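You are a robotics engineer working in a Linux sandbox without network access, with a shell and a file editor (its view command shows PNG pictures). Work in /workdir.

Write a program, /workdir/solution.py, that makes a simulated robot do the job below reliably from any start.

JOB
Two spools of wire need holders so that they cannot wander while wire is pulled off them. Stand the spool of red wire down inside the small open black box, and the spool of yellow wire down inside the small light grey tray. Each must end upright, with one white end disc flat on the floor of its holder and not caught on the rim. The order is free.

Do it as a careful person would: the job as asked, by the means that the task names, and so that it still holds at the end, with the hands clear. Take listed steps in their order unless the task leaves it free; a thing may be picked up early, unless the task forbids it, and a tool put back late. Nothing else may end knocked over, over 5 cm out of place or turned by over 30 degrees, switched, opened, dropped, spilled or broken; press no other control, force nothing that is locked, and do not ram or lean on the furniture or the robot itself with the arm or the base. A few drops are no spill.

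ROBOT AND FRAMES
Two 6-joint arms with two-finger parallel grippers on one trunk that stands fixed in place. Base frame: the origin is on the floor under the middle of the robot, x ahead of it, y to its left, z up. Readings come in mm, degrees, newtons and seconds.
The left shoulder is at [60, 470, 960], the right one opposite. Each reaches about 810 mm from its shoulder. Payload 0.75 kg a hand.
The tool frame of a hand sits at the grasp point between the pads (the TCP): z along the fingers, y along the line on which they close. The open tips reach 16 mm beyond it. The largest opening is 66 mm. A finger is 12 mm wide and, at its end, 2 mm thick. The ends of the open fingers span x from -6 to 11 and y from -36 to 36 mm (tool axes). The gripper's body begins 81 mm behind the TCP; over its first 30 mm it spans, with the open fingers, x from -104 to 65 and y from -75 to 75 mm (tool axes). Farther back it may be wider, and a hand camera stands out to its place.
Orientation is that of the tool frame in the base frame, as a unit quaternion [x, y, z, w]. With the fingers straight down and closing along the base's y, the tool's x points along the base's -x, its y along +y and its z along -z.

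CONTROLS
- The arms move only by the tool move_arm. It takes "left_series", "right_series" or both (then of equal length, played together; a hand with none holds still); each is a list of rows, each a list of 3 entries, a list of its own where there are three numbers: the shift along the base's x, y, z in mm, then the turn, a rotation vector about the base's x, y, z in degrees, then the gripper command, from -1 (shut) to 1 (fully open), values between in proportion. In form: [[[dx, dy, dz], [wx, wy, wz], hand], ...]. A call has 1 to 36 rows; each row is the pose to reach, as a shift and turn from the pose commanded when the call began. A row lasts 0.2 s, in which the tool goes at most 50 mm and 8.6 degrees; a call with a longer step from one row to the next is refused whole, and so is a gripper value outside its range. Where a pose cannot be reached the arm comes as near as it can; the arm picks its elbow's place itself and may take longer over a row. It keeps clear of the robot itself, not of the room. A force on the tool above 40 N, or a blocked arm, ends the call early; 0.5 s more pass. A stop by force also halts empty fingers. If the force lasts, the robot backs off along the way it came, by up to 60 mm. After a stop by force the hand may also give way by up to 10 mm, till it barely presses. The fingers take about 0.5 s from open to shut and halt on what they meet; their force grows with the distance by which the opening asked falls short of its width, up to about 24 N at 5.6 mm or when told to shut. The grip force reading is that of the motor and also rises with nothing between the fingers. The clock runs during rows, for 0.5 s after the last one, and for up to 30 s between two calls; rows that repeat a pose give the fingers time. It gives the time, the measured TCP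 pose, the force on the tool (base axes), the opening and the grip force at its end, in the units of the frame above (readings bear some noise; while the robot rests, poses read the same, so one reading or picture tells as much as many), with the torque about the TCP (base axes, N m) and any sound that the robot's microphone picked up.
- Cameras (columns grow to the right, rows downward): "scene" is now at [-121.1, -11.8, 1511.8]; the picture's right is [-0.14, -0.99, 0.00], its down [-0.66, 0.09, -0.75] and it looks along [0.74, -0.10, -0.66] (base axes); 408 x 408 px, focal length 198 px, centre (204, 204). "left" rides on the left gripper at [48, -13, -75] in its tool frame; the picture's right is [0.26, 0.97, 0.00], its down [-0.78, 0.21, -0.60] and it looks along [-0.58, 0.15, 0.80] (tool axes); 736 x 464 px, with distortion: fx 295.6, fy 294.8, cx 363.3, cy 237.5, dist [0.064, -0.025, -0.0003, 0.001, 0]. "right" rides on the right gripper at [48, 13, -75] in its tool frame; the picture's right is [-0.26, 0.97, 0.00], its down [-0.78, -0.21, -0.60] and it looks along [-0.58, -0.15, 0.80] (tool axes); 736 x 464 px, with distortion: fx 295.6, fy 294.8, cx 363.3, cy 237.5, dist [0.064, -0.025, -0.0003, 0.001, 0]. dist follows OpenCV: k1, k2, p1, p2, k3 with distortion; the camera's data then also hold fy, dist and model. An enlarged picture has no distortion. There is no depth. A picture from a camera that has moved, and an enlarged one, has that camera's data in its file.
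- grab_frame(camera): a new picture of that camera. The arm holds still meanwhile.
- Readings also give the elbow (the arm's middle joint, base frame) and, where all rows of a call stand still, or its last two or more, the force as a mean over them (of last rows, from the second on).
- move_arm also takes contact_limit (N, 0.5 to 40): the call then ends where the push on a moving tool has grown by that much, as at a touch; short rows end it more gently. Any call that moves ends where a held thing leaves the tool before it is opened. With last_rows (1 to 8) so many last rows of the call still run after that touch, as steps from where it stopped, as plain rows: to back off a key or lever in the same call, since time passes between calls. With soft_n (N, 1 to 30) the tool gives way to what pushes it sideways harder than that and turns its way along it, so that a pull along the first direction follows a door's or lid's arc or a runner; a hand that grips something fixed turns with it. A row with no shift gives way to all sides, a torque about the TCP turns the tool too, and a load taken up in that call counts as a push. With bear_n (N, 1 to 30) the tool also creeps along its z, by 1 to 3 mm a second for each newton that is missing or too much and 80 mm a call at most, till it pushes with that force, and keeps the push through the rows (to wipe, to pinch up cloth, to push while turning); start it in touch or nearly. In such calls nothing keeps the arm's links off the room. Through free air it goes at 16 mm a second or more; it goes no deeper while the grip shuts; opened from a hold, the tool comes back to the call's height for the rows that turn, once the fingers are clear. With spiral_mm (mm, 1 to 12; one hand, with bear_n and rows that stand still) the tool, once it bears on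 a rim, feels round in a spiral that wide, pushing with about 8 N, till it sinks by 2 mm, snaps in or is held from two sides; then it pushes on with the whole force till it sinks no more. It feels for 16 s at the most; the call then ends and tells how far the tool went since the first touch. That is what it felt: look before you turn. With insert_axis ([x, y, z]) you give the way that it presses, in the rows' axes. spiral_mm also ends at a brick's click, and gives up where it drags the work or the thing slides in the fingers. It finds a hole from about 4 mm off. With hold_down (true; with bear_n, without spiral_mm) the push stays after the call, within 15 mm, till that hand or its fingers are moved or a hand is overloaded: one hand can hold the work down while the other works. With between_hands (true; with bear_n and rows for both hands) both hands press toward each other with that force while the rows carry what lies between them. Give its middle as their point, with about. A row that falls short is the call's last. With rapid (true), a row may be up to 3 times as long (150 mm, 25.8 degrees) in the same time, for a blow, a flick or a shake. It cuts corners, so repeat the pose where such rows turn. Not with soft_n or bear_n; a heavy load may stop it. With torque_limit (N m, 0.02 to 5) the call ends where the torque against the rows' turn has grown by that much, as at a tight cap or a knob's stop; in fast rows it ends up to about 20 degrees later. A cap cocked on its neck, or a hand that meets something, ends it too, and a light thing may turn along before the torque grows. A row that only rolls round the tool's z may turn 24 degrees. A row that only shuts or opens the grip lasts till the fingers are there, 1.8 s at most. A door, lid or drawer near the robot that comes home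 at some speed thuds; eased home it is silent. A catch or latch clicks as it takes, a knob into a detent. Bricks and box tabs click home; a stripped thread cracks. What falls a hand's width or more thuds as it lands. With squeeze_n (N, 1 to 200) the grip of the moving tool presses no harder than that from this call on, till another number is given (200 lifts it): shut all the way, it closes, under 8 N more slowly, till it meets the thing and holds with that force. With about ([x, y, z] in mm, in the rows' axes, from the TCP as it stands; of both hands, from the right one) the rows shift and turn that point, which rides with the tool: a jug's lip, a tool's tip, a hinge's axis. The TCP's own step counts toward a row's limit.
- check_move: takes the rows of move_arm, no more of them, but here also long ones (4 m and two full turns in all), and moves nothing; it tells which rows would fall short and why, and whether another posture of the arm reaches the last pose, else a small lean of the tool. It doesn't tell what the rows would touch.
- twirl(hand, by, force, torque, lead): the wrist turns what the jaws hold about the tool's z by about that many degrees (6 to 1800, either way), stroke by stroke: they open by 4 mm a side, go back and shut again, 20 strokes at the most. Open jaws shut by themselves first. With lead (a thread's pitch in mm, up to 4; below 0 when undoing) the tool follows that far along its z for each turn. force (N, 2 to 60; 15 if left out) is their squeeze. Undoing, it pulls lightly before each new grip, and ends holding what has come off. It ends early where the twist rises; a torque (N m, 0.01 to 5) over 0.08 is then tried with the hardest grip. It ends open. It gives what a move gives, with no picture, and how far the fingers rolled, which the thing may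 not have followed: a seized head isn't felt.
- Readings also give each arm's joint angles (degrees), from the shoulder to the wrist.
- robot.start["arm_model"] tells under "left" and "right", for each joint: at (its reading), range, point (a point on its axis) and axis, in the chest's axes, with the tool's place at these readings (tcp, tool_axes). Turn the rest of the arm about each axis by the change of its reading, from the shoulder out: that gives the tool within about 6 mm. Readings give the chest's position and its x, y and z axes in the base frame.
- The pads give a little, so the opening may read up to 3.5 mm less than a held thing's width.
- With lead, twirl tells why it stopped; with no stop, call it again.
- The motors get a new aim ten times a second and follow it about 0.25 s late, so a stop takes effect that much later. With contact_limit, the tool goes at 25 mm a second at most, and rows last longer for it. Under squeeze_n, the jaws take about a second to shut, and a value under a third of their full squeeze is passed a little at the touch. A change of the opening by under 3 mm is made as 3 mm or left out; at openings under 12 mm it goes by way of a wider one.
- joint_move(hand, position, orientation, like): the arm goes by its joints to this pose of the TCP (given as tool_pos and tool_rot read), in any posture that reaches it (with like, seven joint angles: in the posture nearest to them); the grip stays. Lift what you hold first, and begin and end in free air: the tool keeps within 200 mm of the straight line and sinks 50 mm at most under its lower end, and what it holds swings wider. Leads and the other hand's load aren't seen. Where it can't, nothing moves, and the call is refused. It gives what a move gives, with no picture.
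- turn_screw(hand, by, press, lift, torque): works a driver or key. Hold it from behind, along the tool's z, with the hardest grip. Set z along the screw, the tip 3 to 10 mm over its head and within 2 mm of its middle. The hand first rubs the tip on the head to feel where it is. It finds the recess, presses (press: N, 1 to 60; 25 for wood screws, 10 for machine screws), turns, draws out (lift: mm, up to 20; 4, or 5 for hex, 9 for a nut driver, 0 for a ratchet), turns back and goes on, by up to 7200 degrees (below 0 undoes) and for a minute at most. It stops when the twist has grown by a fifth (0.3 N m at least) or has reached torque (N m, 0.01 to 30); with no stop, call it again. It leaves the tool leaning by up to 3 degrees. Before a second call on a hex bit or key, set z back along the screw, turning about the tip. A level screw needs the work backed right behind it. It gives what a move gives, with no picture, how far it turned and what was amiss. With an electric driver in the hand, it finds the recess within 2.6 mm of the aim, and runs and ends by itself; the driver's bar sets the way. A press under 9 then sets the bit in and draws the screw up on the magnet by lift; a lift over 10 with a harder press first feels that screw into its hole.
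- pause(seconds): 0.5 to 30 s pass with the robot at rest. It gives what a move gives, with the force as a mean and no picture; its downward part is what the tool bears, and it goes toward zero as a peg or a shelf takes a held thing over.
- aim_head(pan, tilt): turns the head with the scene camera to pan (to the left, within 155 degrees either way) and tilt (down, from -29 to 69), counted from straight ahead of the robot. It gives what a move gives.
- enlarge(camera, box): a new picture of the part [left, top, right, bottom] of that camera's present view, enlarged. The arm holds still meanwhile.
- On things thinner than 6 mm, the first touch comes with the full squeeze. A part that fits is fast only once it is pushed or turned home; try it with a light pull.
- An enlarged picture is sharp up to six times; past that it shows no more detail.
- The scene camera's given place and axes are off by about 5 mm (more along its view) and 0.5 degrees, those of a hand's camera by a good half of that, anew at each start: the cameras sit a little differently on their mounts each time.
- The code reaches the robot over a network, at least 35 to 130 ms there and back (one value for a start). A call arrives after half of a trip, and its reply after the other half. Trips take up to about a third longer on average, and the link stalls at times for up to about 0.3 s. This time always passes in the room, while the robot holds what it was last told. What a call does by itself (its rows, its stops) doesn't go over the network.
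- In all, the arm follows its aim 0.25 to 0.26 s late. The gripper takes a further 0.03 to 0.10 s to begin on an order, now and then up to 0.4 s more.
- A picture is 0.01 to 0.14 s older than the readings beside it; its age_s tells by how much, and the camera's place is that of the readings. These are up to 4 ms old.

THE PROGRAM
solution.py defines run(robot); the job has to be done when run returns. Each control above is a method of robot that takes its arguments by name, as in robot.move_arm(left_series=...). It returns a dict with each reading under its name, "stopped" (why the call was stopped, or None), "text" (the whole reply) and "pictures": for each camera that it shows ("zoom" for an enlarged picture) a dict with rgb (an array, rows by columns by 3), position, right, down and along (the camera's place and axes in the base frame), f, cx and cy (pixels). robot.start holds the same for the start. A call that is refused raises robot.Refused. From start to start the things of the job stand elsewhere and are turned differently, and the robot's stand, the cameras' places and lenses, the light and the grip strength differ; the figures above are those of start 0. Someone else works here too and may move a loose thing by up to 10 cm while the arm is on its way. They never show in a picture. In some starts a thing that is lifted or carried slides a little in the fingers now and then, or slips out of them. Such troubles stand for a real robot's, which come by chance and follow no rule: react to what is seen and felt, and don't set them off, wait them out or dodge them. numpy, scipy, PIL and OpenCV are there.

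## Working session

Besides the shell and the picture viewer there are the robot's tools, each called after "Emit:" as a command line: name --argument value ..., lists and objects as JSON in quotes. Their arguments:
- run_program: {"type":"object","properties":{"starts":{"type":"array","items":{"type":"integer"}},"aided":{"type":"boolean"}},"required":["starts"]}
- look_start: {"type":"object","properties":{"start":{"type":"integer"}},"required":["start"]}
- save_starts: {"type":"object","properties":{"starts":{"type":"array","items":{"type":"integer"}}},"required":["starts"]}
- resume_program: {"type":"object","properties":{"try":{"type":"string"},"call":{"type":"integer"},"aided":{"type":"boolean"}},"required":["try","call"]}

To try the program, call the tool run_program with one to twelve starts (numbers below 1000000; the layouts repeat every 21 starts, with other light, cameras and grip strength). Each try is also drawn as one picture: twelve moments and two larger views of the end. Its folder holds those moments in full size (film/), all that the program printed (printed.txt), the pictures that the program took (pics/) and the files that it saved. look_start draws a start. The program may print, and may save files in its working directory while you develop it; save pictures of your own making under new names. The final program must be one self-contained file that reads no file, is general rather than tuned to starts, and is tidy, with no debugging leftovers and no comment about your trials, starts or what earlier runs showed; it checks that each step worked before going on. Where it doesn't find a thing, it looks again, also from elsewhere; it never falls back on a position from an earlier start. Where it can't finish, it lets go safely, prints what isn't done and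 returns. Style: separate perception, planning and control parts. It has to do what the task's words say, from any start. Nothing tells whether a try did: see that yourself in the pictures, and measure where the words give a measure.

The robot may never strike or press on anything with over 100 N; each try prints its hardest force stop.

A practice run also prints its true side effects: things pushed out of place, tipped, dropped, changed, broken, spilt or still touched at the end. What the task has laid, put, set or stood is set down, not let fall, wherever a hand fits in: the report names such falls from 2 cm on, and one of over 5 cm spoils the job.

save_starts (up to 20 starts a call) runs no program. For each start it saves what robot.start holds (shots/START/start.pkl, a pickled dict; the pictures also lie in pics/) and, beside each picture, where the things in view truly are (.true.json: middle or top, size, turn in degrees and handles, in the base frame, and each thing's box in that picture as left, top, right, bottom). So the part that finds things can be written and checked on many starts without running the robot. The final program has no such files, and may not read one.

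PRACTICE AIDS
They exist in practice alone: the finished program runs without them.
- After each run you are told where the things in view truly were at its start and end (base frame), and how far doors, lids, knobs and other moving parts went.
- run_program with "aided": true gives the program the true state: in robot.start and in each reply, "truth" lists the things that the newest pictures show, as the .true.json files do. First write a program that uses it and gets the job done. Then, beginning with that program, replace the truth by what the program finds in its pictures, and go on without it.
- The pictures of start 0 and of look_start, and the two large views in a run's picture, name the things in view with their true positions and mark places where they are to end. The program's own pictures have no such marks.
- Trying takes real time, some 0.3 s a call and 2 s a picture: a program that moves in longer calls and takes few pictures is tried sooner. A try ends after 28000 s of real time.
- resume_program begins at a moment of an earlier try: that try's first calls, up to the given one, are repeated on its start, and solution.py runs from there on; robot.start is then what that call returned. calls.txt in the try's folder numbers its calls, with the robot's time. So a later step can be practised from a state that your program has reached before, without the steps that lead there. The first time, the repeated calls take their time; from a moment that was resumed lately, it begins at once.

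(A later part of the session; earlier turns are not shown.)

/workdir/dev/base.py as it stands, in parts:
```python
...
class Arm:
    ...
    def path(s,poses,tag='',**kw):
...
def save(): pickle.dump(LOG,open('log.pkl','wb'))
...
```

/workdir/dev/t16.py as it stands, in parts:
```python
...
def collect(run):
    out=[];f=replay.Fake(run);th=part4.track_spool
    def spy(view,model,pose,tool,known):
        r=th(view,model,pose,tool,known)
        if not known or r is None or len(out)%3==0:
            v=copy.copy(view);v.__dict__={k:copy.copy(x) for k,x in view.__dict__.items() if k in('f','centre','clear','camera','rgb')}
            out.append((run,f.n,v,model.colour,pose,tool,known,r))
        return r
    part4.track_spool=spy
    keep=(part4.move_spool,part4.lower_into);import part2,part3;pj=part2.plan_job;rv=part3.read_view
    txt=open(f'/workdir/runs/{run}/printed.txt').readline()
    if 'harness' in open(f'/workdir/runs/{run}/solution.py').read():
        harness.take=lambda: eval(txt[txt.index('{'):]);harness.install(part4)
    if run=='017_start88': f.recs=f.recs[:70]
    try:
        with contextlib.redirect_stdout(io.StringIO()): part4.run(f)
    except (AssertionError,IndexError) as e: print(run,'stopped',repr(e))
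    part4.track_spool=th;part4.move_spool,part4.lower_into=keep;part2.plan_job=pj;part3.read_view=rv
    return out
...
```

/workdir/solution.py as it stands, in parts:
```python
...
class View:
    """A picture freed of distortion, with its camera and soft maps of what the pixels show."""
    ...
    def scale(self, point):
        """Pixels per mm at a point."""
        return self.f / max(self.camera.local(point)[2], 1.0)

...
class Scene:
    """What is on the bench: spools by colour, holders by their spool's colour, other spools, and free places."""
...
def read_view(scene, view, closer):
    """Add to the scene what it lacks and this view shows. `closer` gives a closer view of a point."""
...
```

```bash
cd /workdir; sed -n 1000,1467p solution.py
```

```text
    in_the_way = np.linalg.norm(offsets - shares[:, None] * way, axis=1) < Spool.RADIUS + 20
    return obstacles[in_the_way, 2].max(initial=BENCH_Z + 28) + 16


# =============================================================================
# Control
# =============================================================================

OPEN, SHUT = 1.0, -1.0
EMPTY_GAP = 20.0


class Setback(Exception):
    """A step did not work; the job is taken up again from a new look at the bench."""


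def seen(pose, name):
    if pose is None:
        raise Setback(f"the {name} is not to be seen where it was")
    return pose


def attempt(label, step, *arguments, tries=1):
    """Run a step; tell whether it worked."""
    for _ in range(tries):
        try:
            step(*arguments)
            return True
        except Setback as setback:
            print(f"{label}: {setback}")
    return False


class Friction:
    """Learns how far each joint's command must lead it: a sag, plus a band in the way that it moves."""
    BAND = np.array([0.15, 1.15, 0.4, 0.08, 0.22, 0.15])
    NOISE = np.array([0.05, 0.08, 0.17, 0.1, 0.2, 0.12])
    SAG_PER_METRE = np.array([0.0, -4.0, -4.0, 0.0, 2.0, 0.0])

    def __init__(self):
        self.state = np.stack([np.zeros(6), self.BAND], axis=1)
        self.cover = np.array([np.diag([0.5 ** 2, (0.1 * band) ** 2]) for band in self.BAND])

    def lead(self, ways, reach):
        return self.state[:, 0] + self.SAG_PER_METRE * (reach - 300) / 1000 + ways * self.state[:, 1]

    def doubt(self, distance):
        """The longer a move, the more the sag may have changed."""
        self.cover[:, 0, 0] += (self.NOISE * (1 + min(distance / 60, 4))) ** 2
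        self.cover[:, 1, 1] += (0.015 * self.BAND) ** 2

    def learn(self, lead, ways, reach):
        """Kalman update from the lead that a move ended with."""
        effect = np.stack([np.ones(6), ways], axis=1)
        link = np.einsum("jab,jb->ja", self.cover, effect)
        gain = link / ((link * effect).sum(1) + self.NOISE ** 2)[:, None] * np.abs(ways)[:, None]
        self.state += gain * (lead - self.lead(ways, reach))[:, None]
        self.state[:, 1] = np.clip(self.state[:, 1], 0.4 * self.BAND, 1.8 * self.BAND)
        self.cover -= gain[:, :, None] * link[:, None, :]


class Hand:
    """One arm with its gripper and camera. Its poses are readings, set right by what the camera saw.

    `held` is the pose of a held thing in the tool frame, `parted` the pose at which the last one left the fingers.
    """
    MAX_ROWS = 36

    def __init__(self, robot, side):
        self.robot, self.side = robot, side
        self.arm = Arm(robot.start, side)
        self.friction = Friction()
        self.skew, self.offset = np.eye(3), np.zeros(3)
        self.grip, self.held, self.parted = OPEN, None, None
        self._read(robot.start)
        self.path = [self.joints]
        self._anchor()
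        self.mount = self.reading.inverse() @ View(robot.start["pictures"][side]).camera
        self.calibration = 0.0

    def _read(self, reply):
        rot = Rotation.from_quat(reply[f"{self.side}_tool_rot"]).as_matrix()
        self.reading = Pose(rot, np.array(reply[f"{self.side}_tool_pos"], float))
        self.gap = reply[f"{self.side}_finger_gap"]
        coarse = np.array(reply[f"{self.side}_joint angles"])[Arm.JOINTS]
        tool, jacobian = self.arm.forward(coarse)
        self.joints = coarse + np.linalg.solve(jacobian.T @ jacobian + np.eye(6),
                                               jacobian.T @ tool.step_to(self.reading))

    def _reach(self, joints):
        return self.arm.distance(self.arm.forward(joints)[0].apply(self.arm.wrist))

    def _lead(self, joints):
        return self.friction.lead(self.ways, self._reach(joints))

    def _anchor(self):
        """Take it that the arm is told to be where it rests."""
        self.ways = np.zeros(6)
        self.command = self.joints + self._lead(self.joints)
        self.friction.doubt(np.inf)

    def _set_right(self, reading):
        return Pose(self.skew @ reading.rot, reading.pos + self.offset)

    @property
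    def pose(self):
        return self._set_right(self.reading)

    def _pose_before_stop(self):
        """Where the hand was on its last path shortly before it came to rest."""
        poses = [self.arm.forward(joints)[0] for joints in self.path]
        now = np.argmin([np.linalg.norm(pose.pos - self.reading.pos) for pose in poses])
        return self._set_right(poses[max(now - 2, 0)])

    def _as_read(self, pose, point):
        return self.arm.within_reach(Pose(self.skew.T @ pose.rot, pose.pos - self.offset), point)

    def _send(self, commands):
        """Play joint commands as rows."""
        while commands:
            told, rows = self.command, []
            origin = last = self.arm.forward(told)[0]
            while commands and len(rows) < self.MAX_ROWS:
                tool = self.arm.forward(commands[0])[0]
                step = last.step_to(tool)
                if np.linalg.norm(step[:3]) > 47 or np.linalg.norm(step[3:]) > 8.2:
                    commands.insert(0, (self.command + commands[0]) / 2)
                    continue
                self.command, last = commands.pop(0), tool
                row = origin.step_to(tool)
                rows.append([row[:3].tolist(), row[3:].tolist(), self.grip])
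            try:
                reply = self.robot.move_arm(**{f"{self.side}_series": rows})
            except self.robot.Refused as refusal:
                self.command = told
                raise Setback(str(refusal)) from refusal
            self._read(reply)
            lag = last.step_to(self.reading)
            if reply["stopped"] or np.linalg.norm(lag[:3]) > 60 or np.linalg.norm(lag[3:]) > 15:
                self._anchor()
                raise Setback(reply["stopped"] or "the arm fell short")

    def _follow(self, path, free):
        """Lead the joints along a path, each command running ahead by what friction takes."""
        start, self.path, commands = self.reading, [self.joints] + path, []
        for before, after in zip(self.path, path):
            self.ways = np.where(np.abs(after - before) > 0.004, np.sign(after - before), self.ways)
            commands.append(after + self._lead(after))
        self._send(commands + commands[-1:])
        if free:
            self.friction.doubt(np.linalg.norm(self.reading.pos - start.pos))
            self.friction.learn(self.command - self.joints, self.ways, self._reach(self.joints))

    def travel(self, pose, point=GRIP_POINT, pace=25.0):
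        """Take a point of the tool along a straight line, easing in and out."""
        goal = self._as_read(pose, point)
        start, end = self.joints, self.arm.inverse(goal)
        begin, finish = self.reading.apply(point), goal.apply(point)
        count = 2 + int(1.5 * max(np.linalg.norm(finish - begin) / pace, np.abs(end - start).max() / 6))
        path = []
        for share in np.arange(1, count + 1) / count:
            share = share * share * (3 - 2 * share)
            rot = self.arm.forward(start + share * (end - start))[0].rot
            tool = tool_at(begin + share * (finish - begin), rot, point)
            path.append(self.arm.inverse(self.arm.within_reach(tool, point)))
        self._follow(path, free=True)

    def nudge(self, pose, point=GRIP_POINT, free=True):
        """A short step that puts a point of the tool before its turn and spares a joint a slight reversal."""
        goal = self._as_read(pose, point)
        jacobian = self.arm.forward(self.joints, point)[1]
        error = np.r_[goal.apply(point) - self.reading.apply(point), self.reading.step_to(goal)[3:]]
        weights = np.array([10.0, 10.0, 5.0, 1.0, 1.0, 0.5])
        damping = np.full(6, 0.15)
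        for _ in range(3):
            step = np.linalg.solve(jacobian.T * weights @ jacobian + np.diag(damping), jacobian.T * weights @ error)
            damping[(step * self.ways < 0) & (np.abs(step) < 0.25 * Friction.BAND)] = 1e6
        count = 3 + int(np.linalg.norm(error[:3]) / 7)
        shares = np.r_[0.05, np.arange(1, count + 1) / count]
        self._follow([self.joints + share * step for share in shares], free)

    def go(self, pose, point=GRIP_POINT):
        step = self.pose.step_to(pose)
        if np.linalg.norm(step[:3]) > 30 or np.linalg.norm(step[3:]) > 8:
            self.travel(pose, point, pace=15.0)
        else:
            self.nudge(pose, point)

    def set_grip(self, grip):
        if self.held:
            self.parted = self.pose @ self.held
        self.grip, self.held = grip, None
        self._send([self.command] * 3)

    def still_holds(self):
        """Whether the fingers, read anew, are still kept apart by the thing they took."""
        if self.held:
            self._read(self.robot.pause(seconds=0.5))
            if self.gap < EMPTY_GAP:
                self.parted, self.held = self._pose_before_stop() @ self.held, None
        return bool(self.held)

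    def look(self):
        """A picture from the hand's camera, with the fingers blanked out."""
        view = View(self.robot.grab_frame(camera=self.side)["pictures"][self.side])
        view.camera = self.pose @ self.mount
        if self.calibration < 0.95 and self.grip == OPEN:
            self._calibrate(view)
        view.hide(self.pose, Fingers(self.gap).hulls())
        return view

    def _calibrate(self, view):
        """Find where the camera really sits, from where it sees the fingers."""
        fit = fit_model(view, Fingers(self.gap), self.pose, [3, 3, 3, 0.1, 0.1, 0.1], 5)
        if fit.good(max(0.7, self.calibration)):
            self.mount = fit.pose.inverse() @ view.camera
            self.calibration = fit.support
            view.camera = self.pose @ self.mount

    def level_by(self, thing, height):
        """Set the hand's pose right by a thing known to stand level at that height. Returns the thing's pose."""
        fix = turn_onto(thing.axis, UP)
        place = self.pose.pos + fix @ (thing.pos - self.pose.pos)
        rise = (height - place[2]) * UP
        self.skew, self.offset = fix @ self.skew, self.offset + rise
        return Pose(fix @ thing.rot, place + rise)

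    def park(self):
        """Up and out to the side, clear of the things and of the head camera's view."""
        if self.pose.pos[2] < BENCH_Z + 90:
            self.travel(Pose(self.pose.rot, np.r_[self.pose.pos[:2], BENCH_Z + 120]))
        place = np.array([250.0, 380.0 * np.sign(self.arm.shoulder[1]), BENCH_Z + 250])
        if np.linalg.norm(self.pose.pos - place) > 40:
            self.travel(Pose(tool_turn(0.0, 0.0), place), pace=40.0)


class Lookout:
    """Looks over the bench with the head camera, and with the hand cameras for what that misses."""

    def __init__(self, robot, hands):
        self.robot, self.hands, self.last_known = robot, hands, {}
        robot.aim_head(pan=0, tilt=52)
        self.wide = View(robot.grab_frame(camera="scene")["pictures"]["scene"])

    def zoom(self, centre, half=155.0):
        size = min(half * self.wide.scale(centre), len(self.wide.rgb) / 2)
        pixel = np.clip(self.wide.project(centre), size, len(self.wide.rgb) - size)
        box = np.r_[pixel - size, pixel + size].tolist()
        return View(self.robot.enlarge(camera="scene", box=box)["pictures"]["zoom"])

    def overview(self):
        return self.zoom(np.array([450.0, 0.0, BENCH_Z]), 430.0)

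    def _further_views(self):
        """Closer and wider looks from the head, then looks from each hand. Each with a way to see closer."""
        for centre in grid([330.0, 560.0], [0.0, 330.0, -330.0], [BENCH_Z]):
            yield self.zoom(centre, 250.0), self.zoom
        for hand in self.hands:
            for x, y in ((300.0, 100.0), (450.0, 130.0), (380.0, 400.0)):
                place = np.array([x, y * np.sign(hand.arm.shoulder[1]), BENCH_Z + 180])
                if attempt("looking round", hand.travel, Pose(tool_turn(0.0, -10.0), place)):
                    view = hand.look()
                    yield view, lambda _, view=view: view
            self._clear_view()

    def _clear_view(self):
        for hand in self.hands:
            attempt("parking", hand.park, tries=2)

    def survey(self):
        """The scene, looked at from more places till it shows both spools and both holders. Parks the hands."""
        self._clear_view()
        view = self.overview()
        scene = Scene({}, {}, [], free_places(view))
        read_view(scene, view, self.zoom)
        views = self._further_views()
        while not all(map(scene.shows, HOLDERS)) and (further := next(views, None)):
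            read_view(scene, *further)
        self._clear_view()
        for colour, pose in scene.spools.items():
            scene.spools[colour] = self.last_known[colour] = head_first(pose, self.last_known.get(colour, pose))
        return scene


# =============================================================================
# The job
# =============================================================================

ROUNDS = 24
FOOT = np.array([0.0, 0.0, -Spool.HALF])
STANDOFFS = (80.0, 28.0, 9.0, 0.0)


def pick(hand, plan):
    """Bring the fingers round the spool by sight, step by step, and shut them."""
    spool, stage = plan.spool, 0
    hand.travel(backed(spool @ plan.grip.tool, STANDOFFS[0]), pace=35.0)
    for step in range(18):
        spool = seen(track_spool(hand.look(), SPOOLS[plan.colour], spool, hand.pose, known=step > 0), "spool")
        if plan.spool.tilt < 1 and spool.tilt < 10 and abs(spool.pos[2] - plan.spool.pos[2]) < 10:
            spool = hand.level_by(spool, plan.spool.pos[2])
        goal = spool @ plan.grip.tool
        miss = np.abs(backed(goal, STANDOFFS[stage]).local(hand.pose.apply(GRIP_POINT)) - GRIP_POINT)
        if STANDOFFS[stage] == 0 and np.all(miss < [3.5, 2.5, 2.5]):
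            break
        if stage == 0 or (miss[0] < 4.5 and miss[1] < 2.5):
            stage = min(stage + 1, len(STANDOFFS) - 1)
        elif miss[0] > 12 or miss[1] > 8:
            stage = 1
        hand.go(backed(goal, STANDOFFS[stage]))
    else:
        raise Setback("the fingers did not come round the spool")
    held = hand.pose.inverse() @ spool
    hand.set_grip(SHUT)
    if abs(hand.gap - plan.grip.width + 1) > 4:
        raise Setback("the fingers did not shut on the spool")
    hand.held = held


def check_grip(hand, plan):
    """Look how the spool now sits in the fingers. Returns the view with the spool blanked out."""
    view = hand.look()
    spool = track_held(view, SPOOLS[plan.colour], hand.pose @ hand.held, hand.pose)
    if spool is None:
        raise Setback("the spool has slipped")
    hand.held = hand.pose.inverse() @ spool
    view.hide(spool, Spool.hulls(1.5))
    return view


def underside(hand):
    """The height of the held spool's lowest point."""
    spool = hand.pose @ hand.held
    return spool.pos[2] - Spool.hang(spool.rot)


def lift(hand, height):
    for _ in range(2):
        missing = height - underside(hand)
        if missing > 5:
            hand.go(hand.pose.shifted(missing * UP))


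def carry(hand, rot, place, height):
    hand.travel(resting(rot, hand.held, np.r_[place[:2], height]), hand.held.pos, pace=22.0)


def touch_down(hand, rest):
    """Lower the spool till the arm lags behind its command. Returns how far above `rest` that was."""
    point = hand.held.pos
    hand.go(rest.shifted(5 * UP), point)
    for depth in (3.0, 7.0, 11.0, 15.0):
        hand.nudge(rest.shifted(-depth * UP), point, free=False)
        above = hand.pose.apply(point)[2] - rest.apply(point)[2]
        if above + depth > 2.5:
            break
    return above


def release(hand):
    hand.set_grip(OPEN)
    hand.travel(backed(hand.pose, 55.0), pace=14.0)


def lower_into(hand, plan):
    """Centre the spool over its holder by sight, and lower it onto the holder's floor. Returns the holder's pose."""
    holder, pose = plan.holder, plan.goal
    for step in range(20):
        pose = seen(track_holder(check_grip(hand, plan), holder, pose, known=step > 0), holder.name)
        spool = hand.pose @ hand.held
        lowest = underside(hand) - pose.pos[2]
        room = (holder.play - np.abs(pose.local(spool.apply(FOOT))[:2])).min()
        rot = upright(plan.rot, hand.held)
        if lowest < -3.5 and room > -2:
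            break
        if lowest > 10:
            height = 6.0
        else:
            height = -8.0 if room > 1.3 and spool.tilt < 3 else 4.0
        hand.go(resting(rot, hand.held, pose.pos + height * UP), hand.held.apply(FOOT))
    else:
        raise Setback(f"the spool did not go into the {holder.name}")
    if touch_down(hand, resting(rot, hand.held, pose.pos - holder.depth * UP)) > 8:
        raise Setback(f"the spool stuck in the {holder.name}")
    return pose


def check_seat(hand, plan, spool, pose):
    """Look whether the spool, let go at `spool`, stands flat in its holder at `pose`."""
    view = hand.look()
    spool = seen(track_spool(view, SPOOLS[plan.colour], spool, hand.pose, known=True), "spool")
    view.hide(spool, Spool.hulls(1.5))
    pose = seen(track_holder(view, plan.holder, pose, known=True), plan.holder.name)
    if not plan.holder.seats(pose, spool, slack=5.0):
        raise Setback(f"the spool is not flat in the {plan.holder.name}")


def move_spool(hand, plan):
    pick(hand, plan)
    height = max(carry_height(plan.obstacles, plan.spool.pos, plan.goal.pos), underside(hand) + 15)
    lift(hand, height)
    check_grip(hand, plan)
    if plan.holder:
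        carry(hand, upright(plan.rot, hand.held), plan.goal.pos, height)
        pose = lower_into(hand, plan)
        spool = hand.pose @ hand.held
        release(hand)
        check_seat(hand, plan, spool, pose)
    else:
        carry(hand, plan.rot, plan.goal.pos, height)
        check_grip(hand, plan)
        touch_down(hand, resting(plan.rot, hand.held, plan.goal.pos))
        release(hand)


def let_go(hand, plan, lookout, rank):
    """After a setback: set what the hand still holds on the free place of this rank, and draw back open."""
    if hand.still_holds():
        places = bench_places(free_places(lookout.overview()), hand.pose.pos, [hand.arm], rank)
        place = places[-1] if places else np.r_[plan.spool.pos[:2], BENCH_Z]
        height = carry_height(plan.obstacles, hand.pose.pos, place)
        lift(hand, height)
        attempt("letting go", check_grip, hand, plan)
        rot = upright(plan.rot, hand.held) if plan.holder else plan.rot
        carry(hand, rot, place, height)
        touch_down(hand, resting(rot, hand.held, place))
    elif hand.gap < EMPTY_GAP:
        hand.travel(hand.pose.shifted(40 * UP))
    release(hand)


def carry_out(hand, plan, lookout):
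    """Make a planned move and end with the hand free. Tells whether it worked."""
    hand.parted = None
    worked = attempt(f"{plan.colour} spool", move_spool, hand, plan)
    if not worked:
        hand.arm.setbacks.append(hand.pose)
        for rank in (1, 2, 3, 4):
            if attempt("letting go", let_go, hand, plan, lookout, rank):
                break
    if hand.parted:
        lookout.last_known[plan.colour] = hand.parted
    return worked


def run(robot):
    hands = {side: Hand(robot, side) for side in ("left", "right")}
    arms = [hand.arm for hand in hands.values()]
    lookout = Lookout(robot, list(hands.values()))
    order, placed, idle_rounds = list(HOLDERS), set(), 0
    scene = lookout.survey()
    for _ in range(ROUNDS):
        plan = next_plan(arms, scene, [colour for colour in order if colour not in placed])
        idle_rounds = 0 if plan else idle_rounds + 1
        if len(placed) == len(HOLDERS) or idle_rounds == 2:
            break
        if plan:
            if not carry_out(hands[plan.side], plan, lookout):
                order.sort(key=lambda colour: colour == plan.colour)
            elif plan.holder:
                placed.add(plan.colour)
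            if hands[plan.side].grip != OPEN:
                print(f"the {plan.side} hand could not get free")
                break
        scene = lookout.survey()
        placed = set(filter(scene.seated, placed))
    for colour, holder in HOLDERS.items():
        print(f"{colour} spool in the {holder.name}: {'done' if colour in placed else 'NOT done'}")
```

```bash
cd /workdir; python3 - <<'E'
from PIL import Image
import glob,os
d='runs/027_start230/pics/'
names=['025_left','028_left','030_left','033_left','035_zoom','037_left']
ims=[Image.open(d+n+'.png').convert('RGB').resize((736,464)) for n in names]
W=Image.new('RGB',(736*2,464*3))
for i,im in enumerate(ims): W.paste(im,((i%2)*736,(i//2)*464))
W.save('/tmp/m230a.png')
names=['064_right','066_right','069_right','071_right','077_right','080_zoom']
ims=[Image.open(d+n+'.png').convert('RGB').resize((736,464)) for n in names]
W=Image.new('RGB',(736*2,464*3))
for i,im in enumerate(ims): W.paste(im,((i%2)*736,(i//2)*464))
W.save('/tmp/m230b.png')
E
```

```text
(no output)
```

View /tmp/m230a.png

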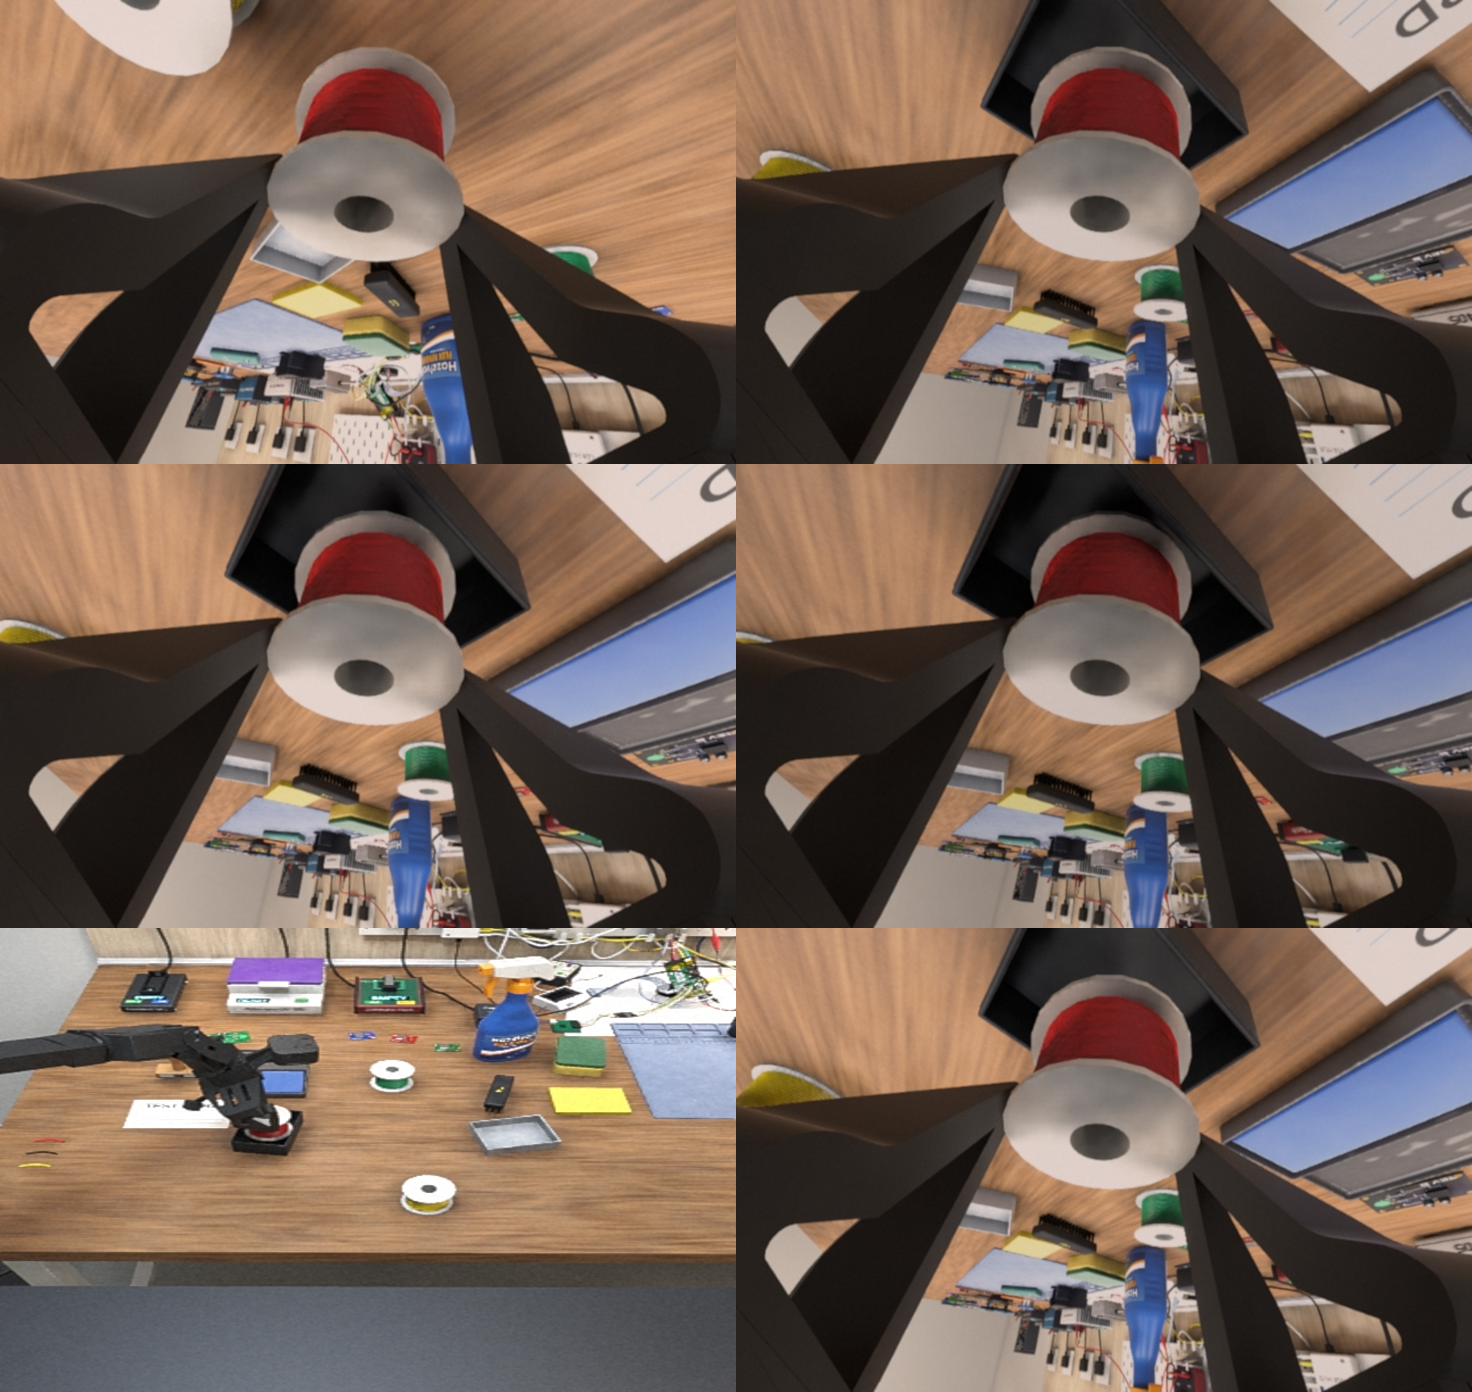

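```bash
cd /workdir; python3 - <<'E'
from PIL import Image, ImageDraw
import glob,os,filecmp
runs=sorted(glob.glob('runs/026_*')+glob.glob('runs/027_*'))
print([filecmp.cmp(r+'/solution.py','solution.py',shallow=False) for r in runs])
for k,part in enumerate((runs[:11],runs[11:])):
    W=Image.new('RGB',(300*6,300*4))
    dr=ImageDraw.Draw(W)
    for i,r in enumerate(part):
        z=sorted(glob.glob(r+'/pics/*zoom*.png'))[-2:]
        for j,f in enumerate(z):
            n=2*i+j
            W.paste(Image.open(f).convert('RGB').resize((300,300)),((n%6)*300,(n//6)*300))
            dr.text(((n%6)*300+4,(n//6)*300+4),r[-3:],fill=(255,255,0))
    W.save(f'/tmp/ends{k}.png')
for r in runs:
    print(r, open(r+'/printed.txt').read().strip().replace('\n',' | '))
E
```

```text
[True, True, True, True, True, True, True, True, True, True, True, True, True, True, True, True, True, True, True, True, True]
runs/026_start210 red spool in the black box: done | yellow spool in the grey tray: done
runs/026_start211 red spool in the black box: done | yellow spool in the grey tray: done
runs/026_start212 red spool: the spool is not to be seen where it was | yellow spool: stopped in row 7 (right hand): the held thing left the tool; the commanded pose is now the measured one | red spool: stopped in row 7 (left hand): the held thing left the tool; the commanded pose is now the measured one | yellow spool: stopped in row 6 (right hand): the held thing left the tool; the commanded pose is now the measured one | red spool: stopped in row 7 (left hand): the held thing left the tool; the commanded pose is now the measured one | yellow spool: stopped in row 7 (right hand): the held thing left the tool; the commanded pose is now the measured one | red spool in the black box: done | yellow spool in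 the grey tray: done
runs/026_start213 red spool in the black box: done | yellow spool in the grey tray: done
runs/026_start214 red spool: the spool is not to be seen where it was | yellow spool: stopped in row 7 (right hand): the held thing left the tool; the commanded pose is now the measured one | red spool in the black box: done | yellow spool in the grey tray: done
runs/026_start215 red spool in the black box: done | yellow spool in the grey tray: done
runs/026_start216 red spool: the spool is not to be seen where it was | yellow spool: stopped in row 10 (right hand): the held thing left the tool; the commanded pose is now the measured one | red spool in the black box: done | yellow spool in the grey tray: done
runs/026_start217 red spool: stopped in row 7 (left hand): the held thing left the tool; the commanded pose is now the measured one | yellow spool: stopped in row 7 (right hand): the held thing left the tool; the commanded pose is now the measured one | red spool in the black box: done | yellow spool in the grey tray: done
runs/026_start218 red spool: stopped in row 8 (left hand): the held thing left the tool; the commanded pose is now the measured one | red spool in the black box: done | yellow spool in the grey tray: done
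runs/026_start219 red spool: the spool is not to be seen where it was | red spool in the black box: done | yellow spool in the grey tray: done
runs/026_start220 red spool in the black box: done | yellow spool in the grey tray: done
runs/027_start221 red spool in the black box: done | yellow spool in the grey tray: done
runs/027_start222 red spool in the black box: done | yellow spool in the grey tray: done
runs/027_start223 red spool in the black box: done | yellow spool in the grey tray: done
runs/027_start224 red spool in the black box: done | yellow spool in the grey tray: done
runs/027_start225 red spool in the black box: done | yellow spool in the grey tray: done
runs/027_start226 red spool in the black box: done | yellow spool in the grey tray: done
runs/027_start227 red spool in the black box: done | yellow spool in the grey tray: done
runs/027_start228 yellow spool: the spool is not to be seen where it was | red spool in the black box: done | yellow spool in the grey tray: done
runs/027_start229 red spool: stopped in row 10 (left hand): the held thing left the tool; the commanded pose is now the measured one | red spool in the black box: done | yellow spool in the grey tray: done
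runs/027_start230 red spool: the black box is not to be seen where it was | red spool in the black box: done | yellow spool in the grey tray: done
```

View /tmp/ends0.png

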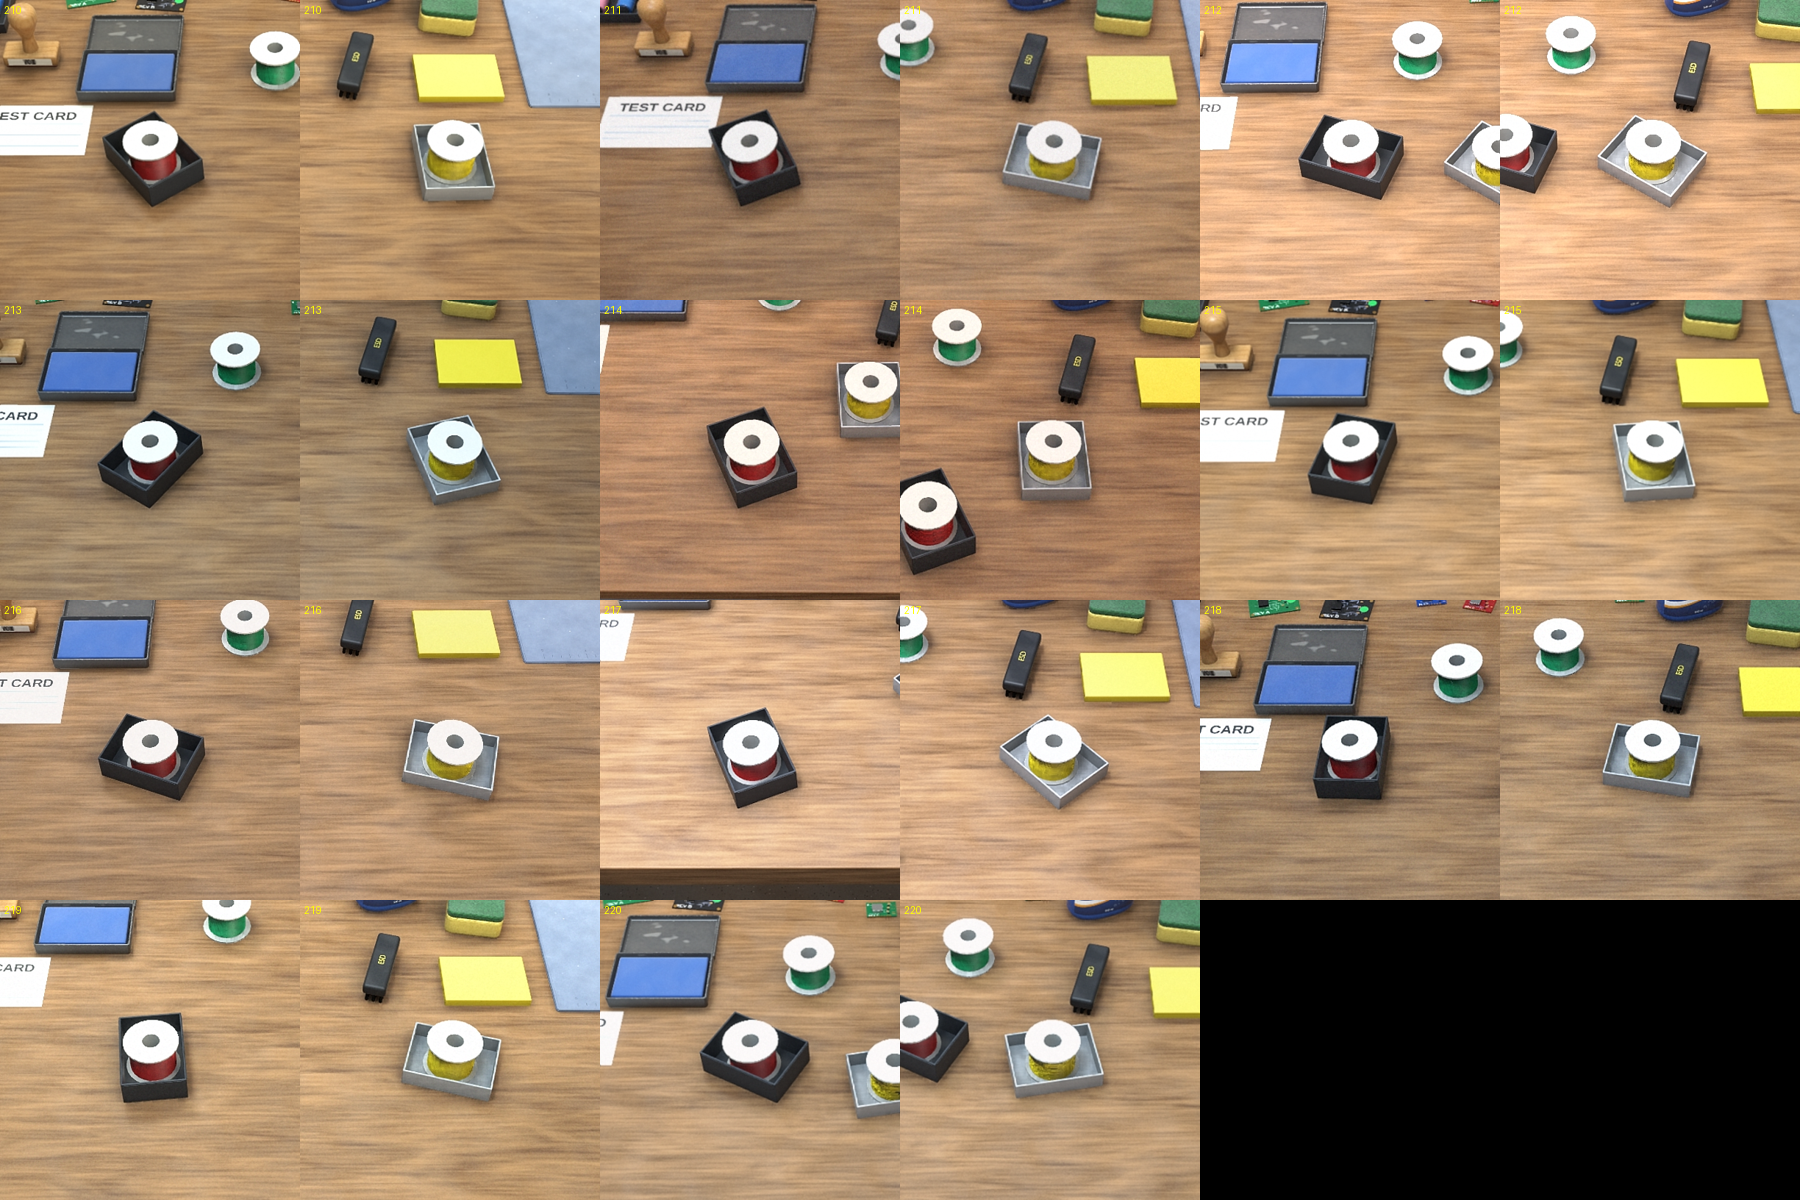

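View /tmp/ends1.png

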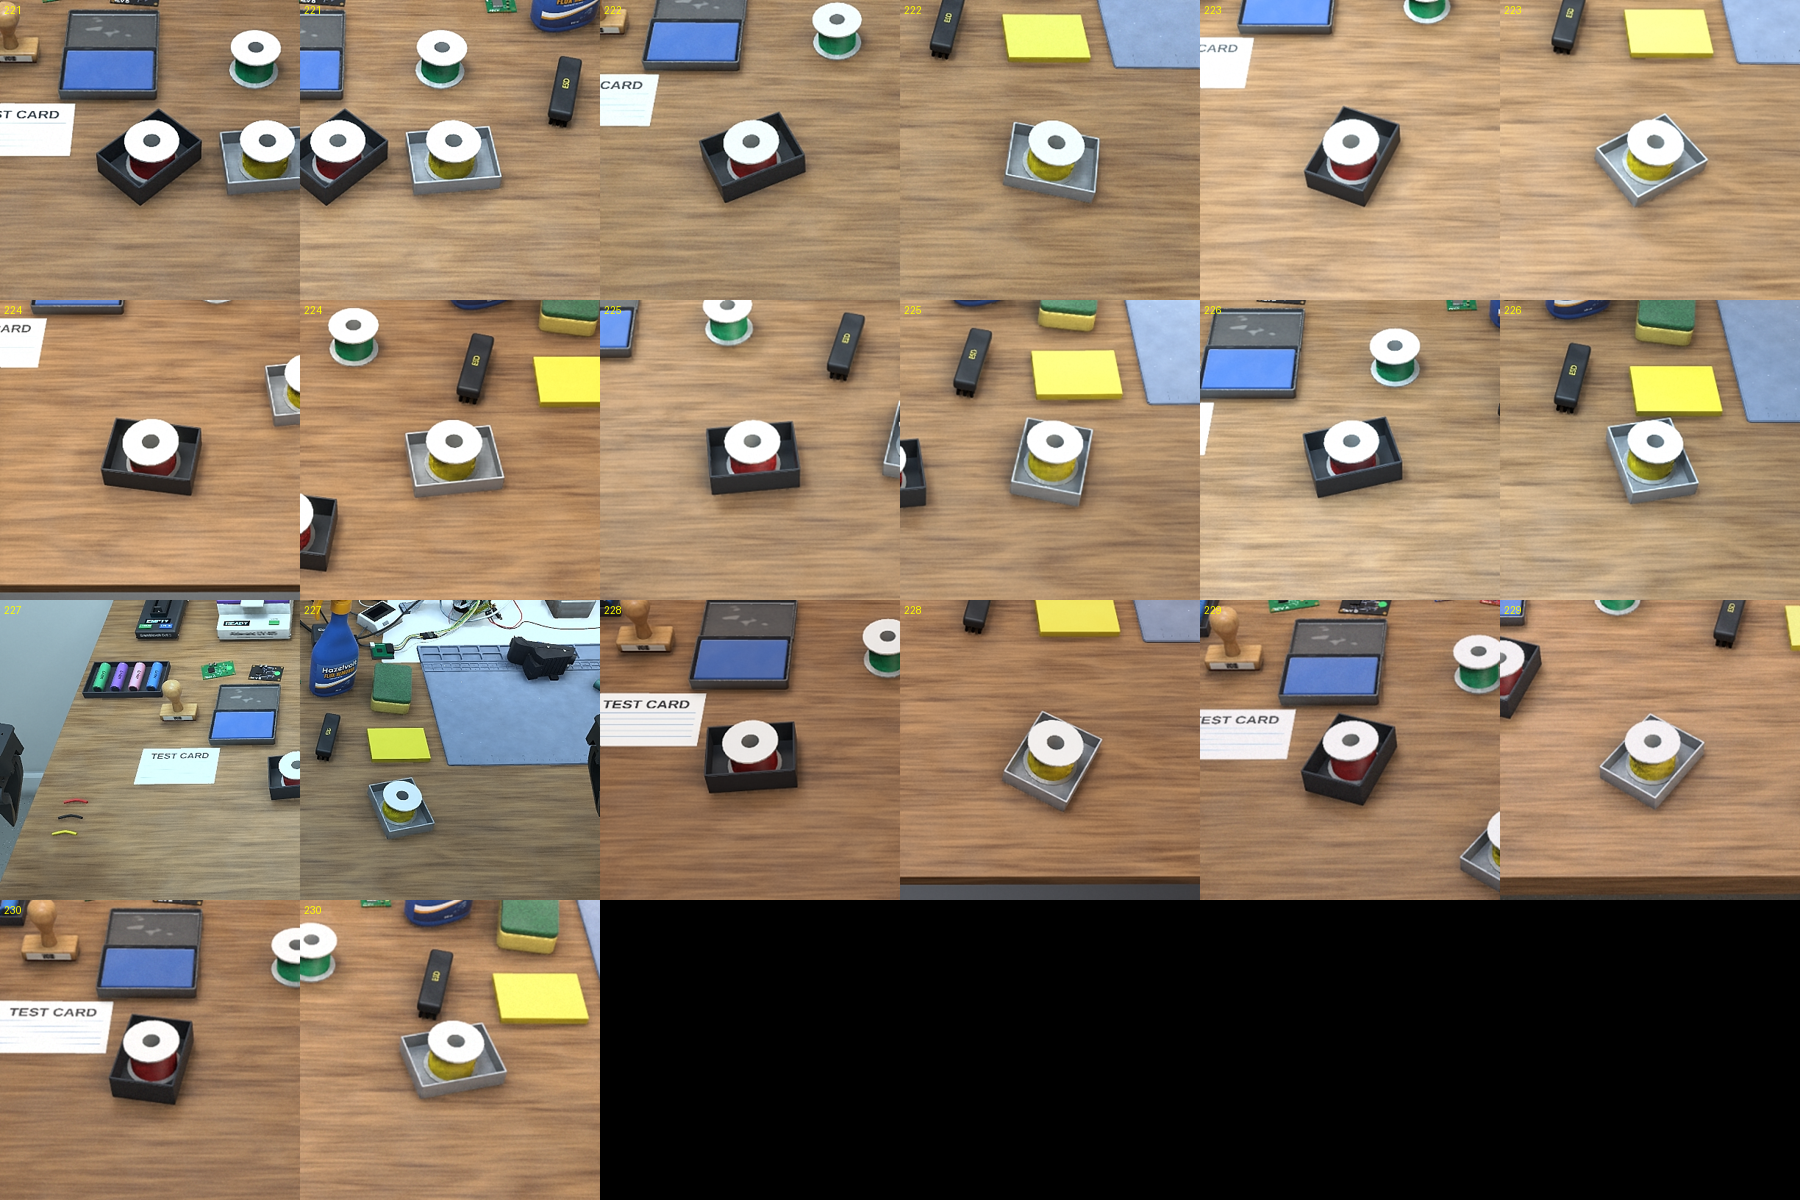

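```bash
cd /workdir; cat runs/027_start227/calls.txt | tail -32; ls runs/027_start227/pics | grep png | tail -24; ls dev; cat dev/wrapper.py | head -80
```

```text
48 77.1 s grab_frame
49 80.7 s move_arm
50 80.8 s grab_frame
51 83.7 s move_arm
52 83.8 s grab_frame
53 86.1 s move_arm
54 86.2 s grab_frame
55 88.2 s move_arm
56 90.0 s move_arm
57 92.4 s move_arm
58 94.5 s move_arm
59 94.6 s grab_frame
60 98.8 s move_arm
61 98.9 s enlarge
62 99.4 s enlarge
63 100.4 s enlarge
64 103.7 s enlarge
65 105.8 s enlarge
66 107.8 s enlarge
67 109.4 s enlarge
68 111.3 s enlarge
69 112.9 s enlarge
70 119.1 s move_arm
71 119.1 s grab_frame
72 123.8 s move_arm
73 123.9 s grab_frame
74 130.1 s move_arm
75 130.2 s grab_frame
76 134.6 s move_arm
77 139.1 s move_arm
78 139.2 s grab_frame
79 144.5 s move_arm
044_zoom.png
045_zoom.png
048_right.png
050_right.png
052_right.png
055_right.png
058_right.png
061_right.png
063_right.png
066_right.png
072_right.png
075_zoom.png
076_zoom.png
077_zoom.png
078_zoom.png
079_zoom.png
081_zoom.png
082_zoom.png
083_zoom.png
084_zoom.png
088_left.png
090_left.png
093_left.png
097_right.png
__pycache__
an1.py
an2.py
an3.py
an4.py
an5.py
base.py
build.py
devtrace.py
ed.py
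fin.py
fr008.pkl
harness.py
hold
kin.py
lg.sh
mont.py
ovm.py
part0.py
part1.py
part2.py
part3.py
part4.py
rec.sh
replay.py
scen.json
seq008.pkl
slips.py
spool
summ.py
t1.py
t10.py
t11.py
t12.py
t13.py
t14.py
t15.py
t16.py
t17.py
t18.py
t19.py
t2.py
t20.py
t21.py
t22.py
t23.py
t24.py
t25.py
t26.py
t27.py
t28.py
t29.py
t3.py
t30.py
t4.py
t5.py
t6.py
t7.py
t8.py
t9.py
v1
v2
v3
v4
v5
viz.py
wrapper.py
wrapper_h.py
import sys
sys.path.insert(0,'/workdir/dev')
import devtrace, part4
def run(robot): devtrace.run_traced(part4,robot)
```

```bash
cd /workdir; cat > /tmp/x227.py <<'E'
import sys, json, glob, numpy as np
sys.path.insert(0,'/workdir')
from PIL import Image
import solution as S
def load(f):
    d=json.load(open(f[:-4]+'.json')); d['rgb']=np.array(Image.open(f).convert('RGB')); return d
fs=sorted(glob.glob('runs/027_start227/pics/*zoom*.png'))
for f in fs:
    v=S.View(load(f))
    if v.scale(np.array([450,0,760.]))>1.6: 
        print(f,'close', v.rgb.shape); continue
    sc=S.Scene({}, {}, [], None)
    S.read_view(sc,v,lambda _:v)
    print(f, round(v.scale(np.array([450,0,760.])),2), {k:p.pos.round() for k,p in sc.spools.items()}, {k:p.pos.round() for k,p in sc.holders.items()})
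E
python3 /tmp/x227.py
```

```text
runs/027_start227/pics/006_zoom.png 0.47 {'red': array([249.,  21., 779.]), 'yellow': array([325., -88., 779.])} {'red': array([494.,  81., 790.]), 'yellow': array([ 434., -223.,  780.])}
runs/027_start227/pics/007_zoom.png 1.12 {'red': array([250.,  21., 779.]), 'yellow': array([325., -88., 779.])} {}
runs/027_start227/pics/008_zoom.png 1.19 {'red': array([249.,  21., 779.]), 'yellow': array([325., -88., 779.])} {'red': array([495.,  80., 790.]), 'yellow': array([ 434., -222.,  780.])}
runs/027_start227/pics/043_zoom.png 0.47 {'red': array([497.,  82., 779.]), 'yellow': array([325., -88., 779.])} {'red': array([494.,  81., 790.]), 'yellow': array([ 434., -223.,  780.])}
runs/027_start227/pics/044_zoom.png 1.33 {'red': array([497.,  82., 779.])} {'red': array([494.,  81., 790.])}
runs/027_start227/pics/045_zoom.png 1.19 {'red': array([497.,  81., 779.]), 'yellow': array([325., -88., 779.])} {'red': array([494.,  80., 790.]), 'yellow': array([ 434., -222.,  780.])}
runs/027_start227/pics/075_zoom.png 0.47 {'red': array([497.,  82., 779.]), 'yellow': array([ 435., -222.,  779.])} {'red': array([494.,  81., 790.])}
runs/027_start227/pics/076_zoom.png 1.33 {'red': array([497.,  82., 779.])} {'red': array([494.,  81., 790.])}
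runs/027_start227/pics/077_zoom.png 1.28 {'yellow': array([ 436., -222.,  779.])} {}
runs/027_start227/pics/078_zoom.png 0.75 {'red': array([497.,  81., 779.]), 'yellow': array([ 436., -222.,  779.])} {'red': array([494.,  81., 790.])}
runs/027_start227/pics/079_zoom.png 0.75 {'red': array([497.,  82., 779.])} {'red': array([494.,  82., 790.])}
runs/027_start227/pics/081_zoom.png 0.75 {'yellow': array([ 436., -222.,  779.])} {}
runs/027_start227/pics/082_zoom.png 0.87 {'red': array([497.,  81., 779.]), 'yellow': array([ 436., -221.,  779.])} {'red': array([494.,  81., 790.])}
runs/027_start227/pics/083_zoom.png 0.87 {'red': array([497.,  82., 779.])} {'red': array([494.,  82., 790.])}
runs/027_start227/pics/084_zoom.png 0.87 {'yellow': array([ 436., -222.,  779.])} {}
```

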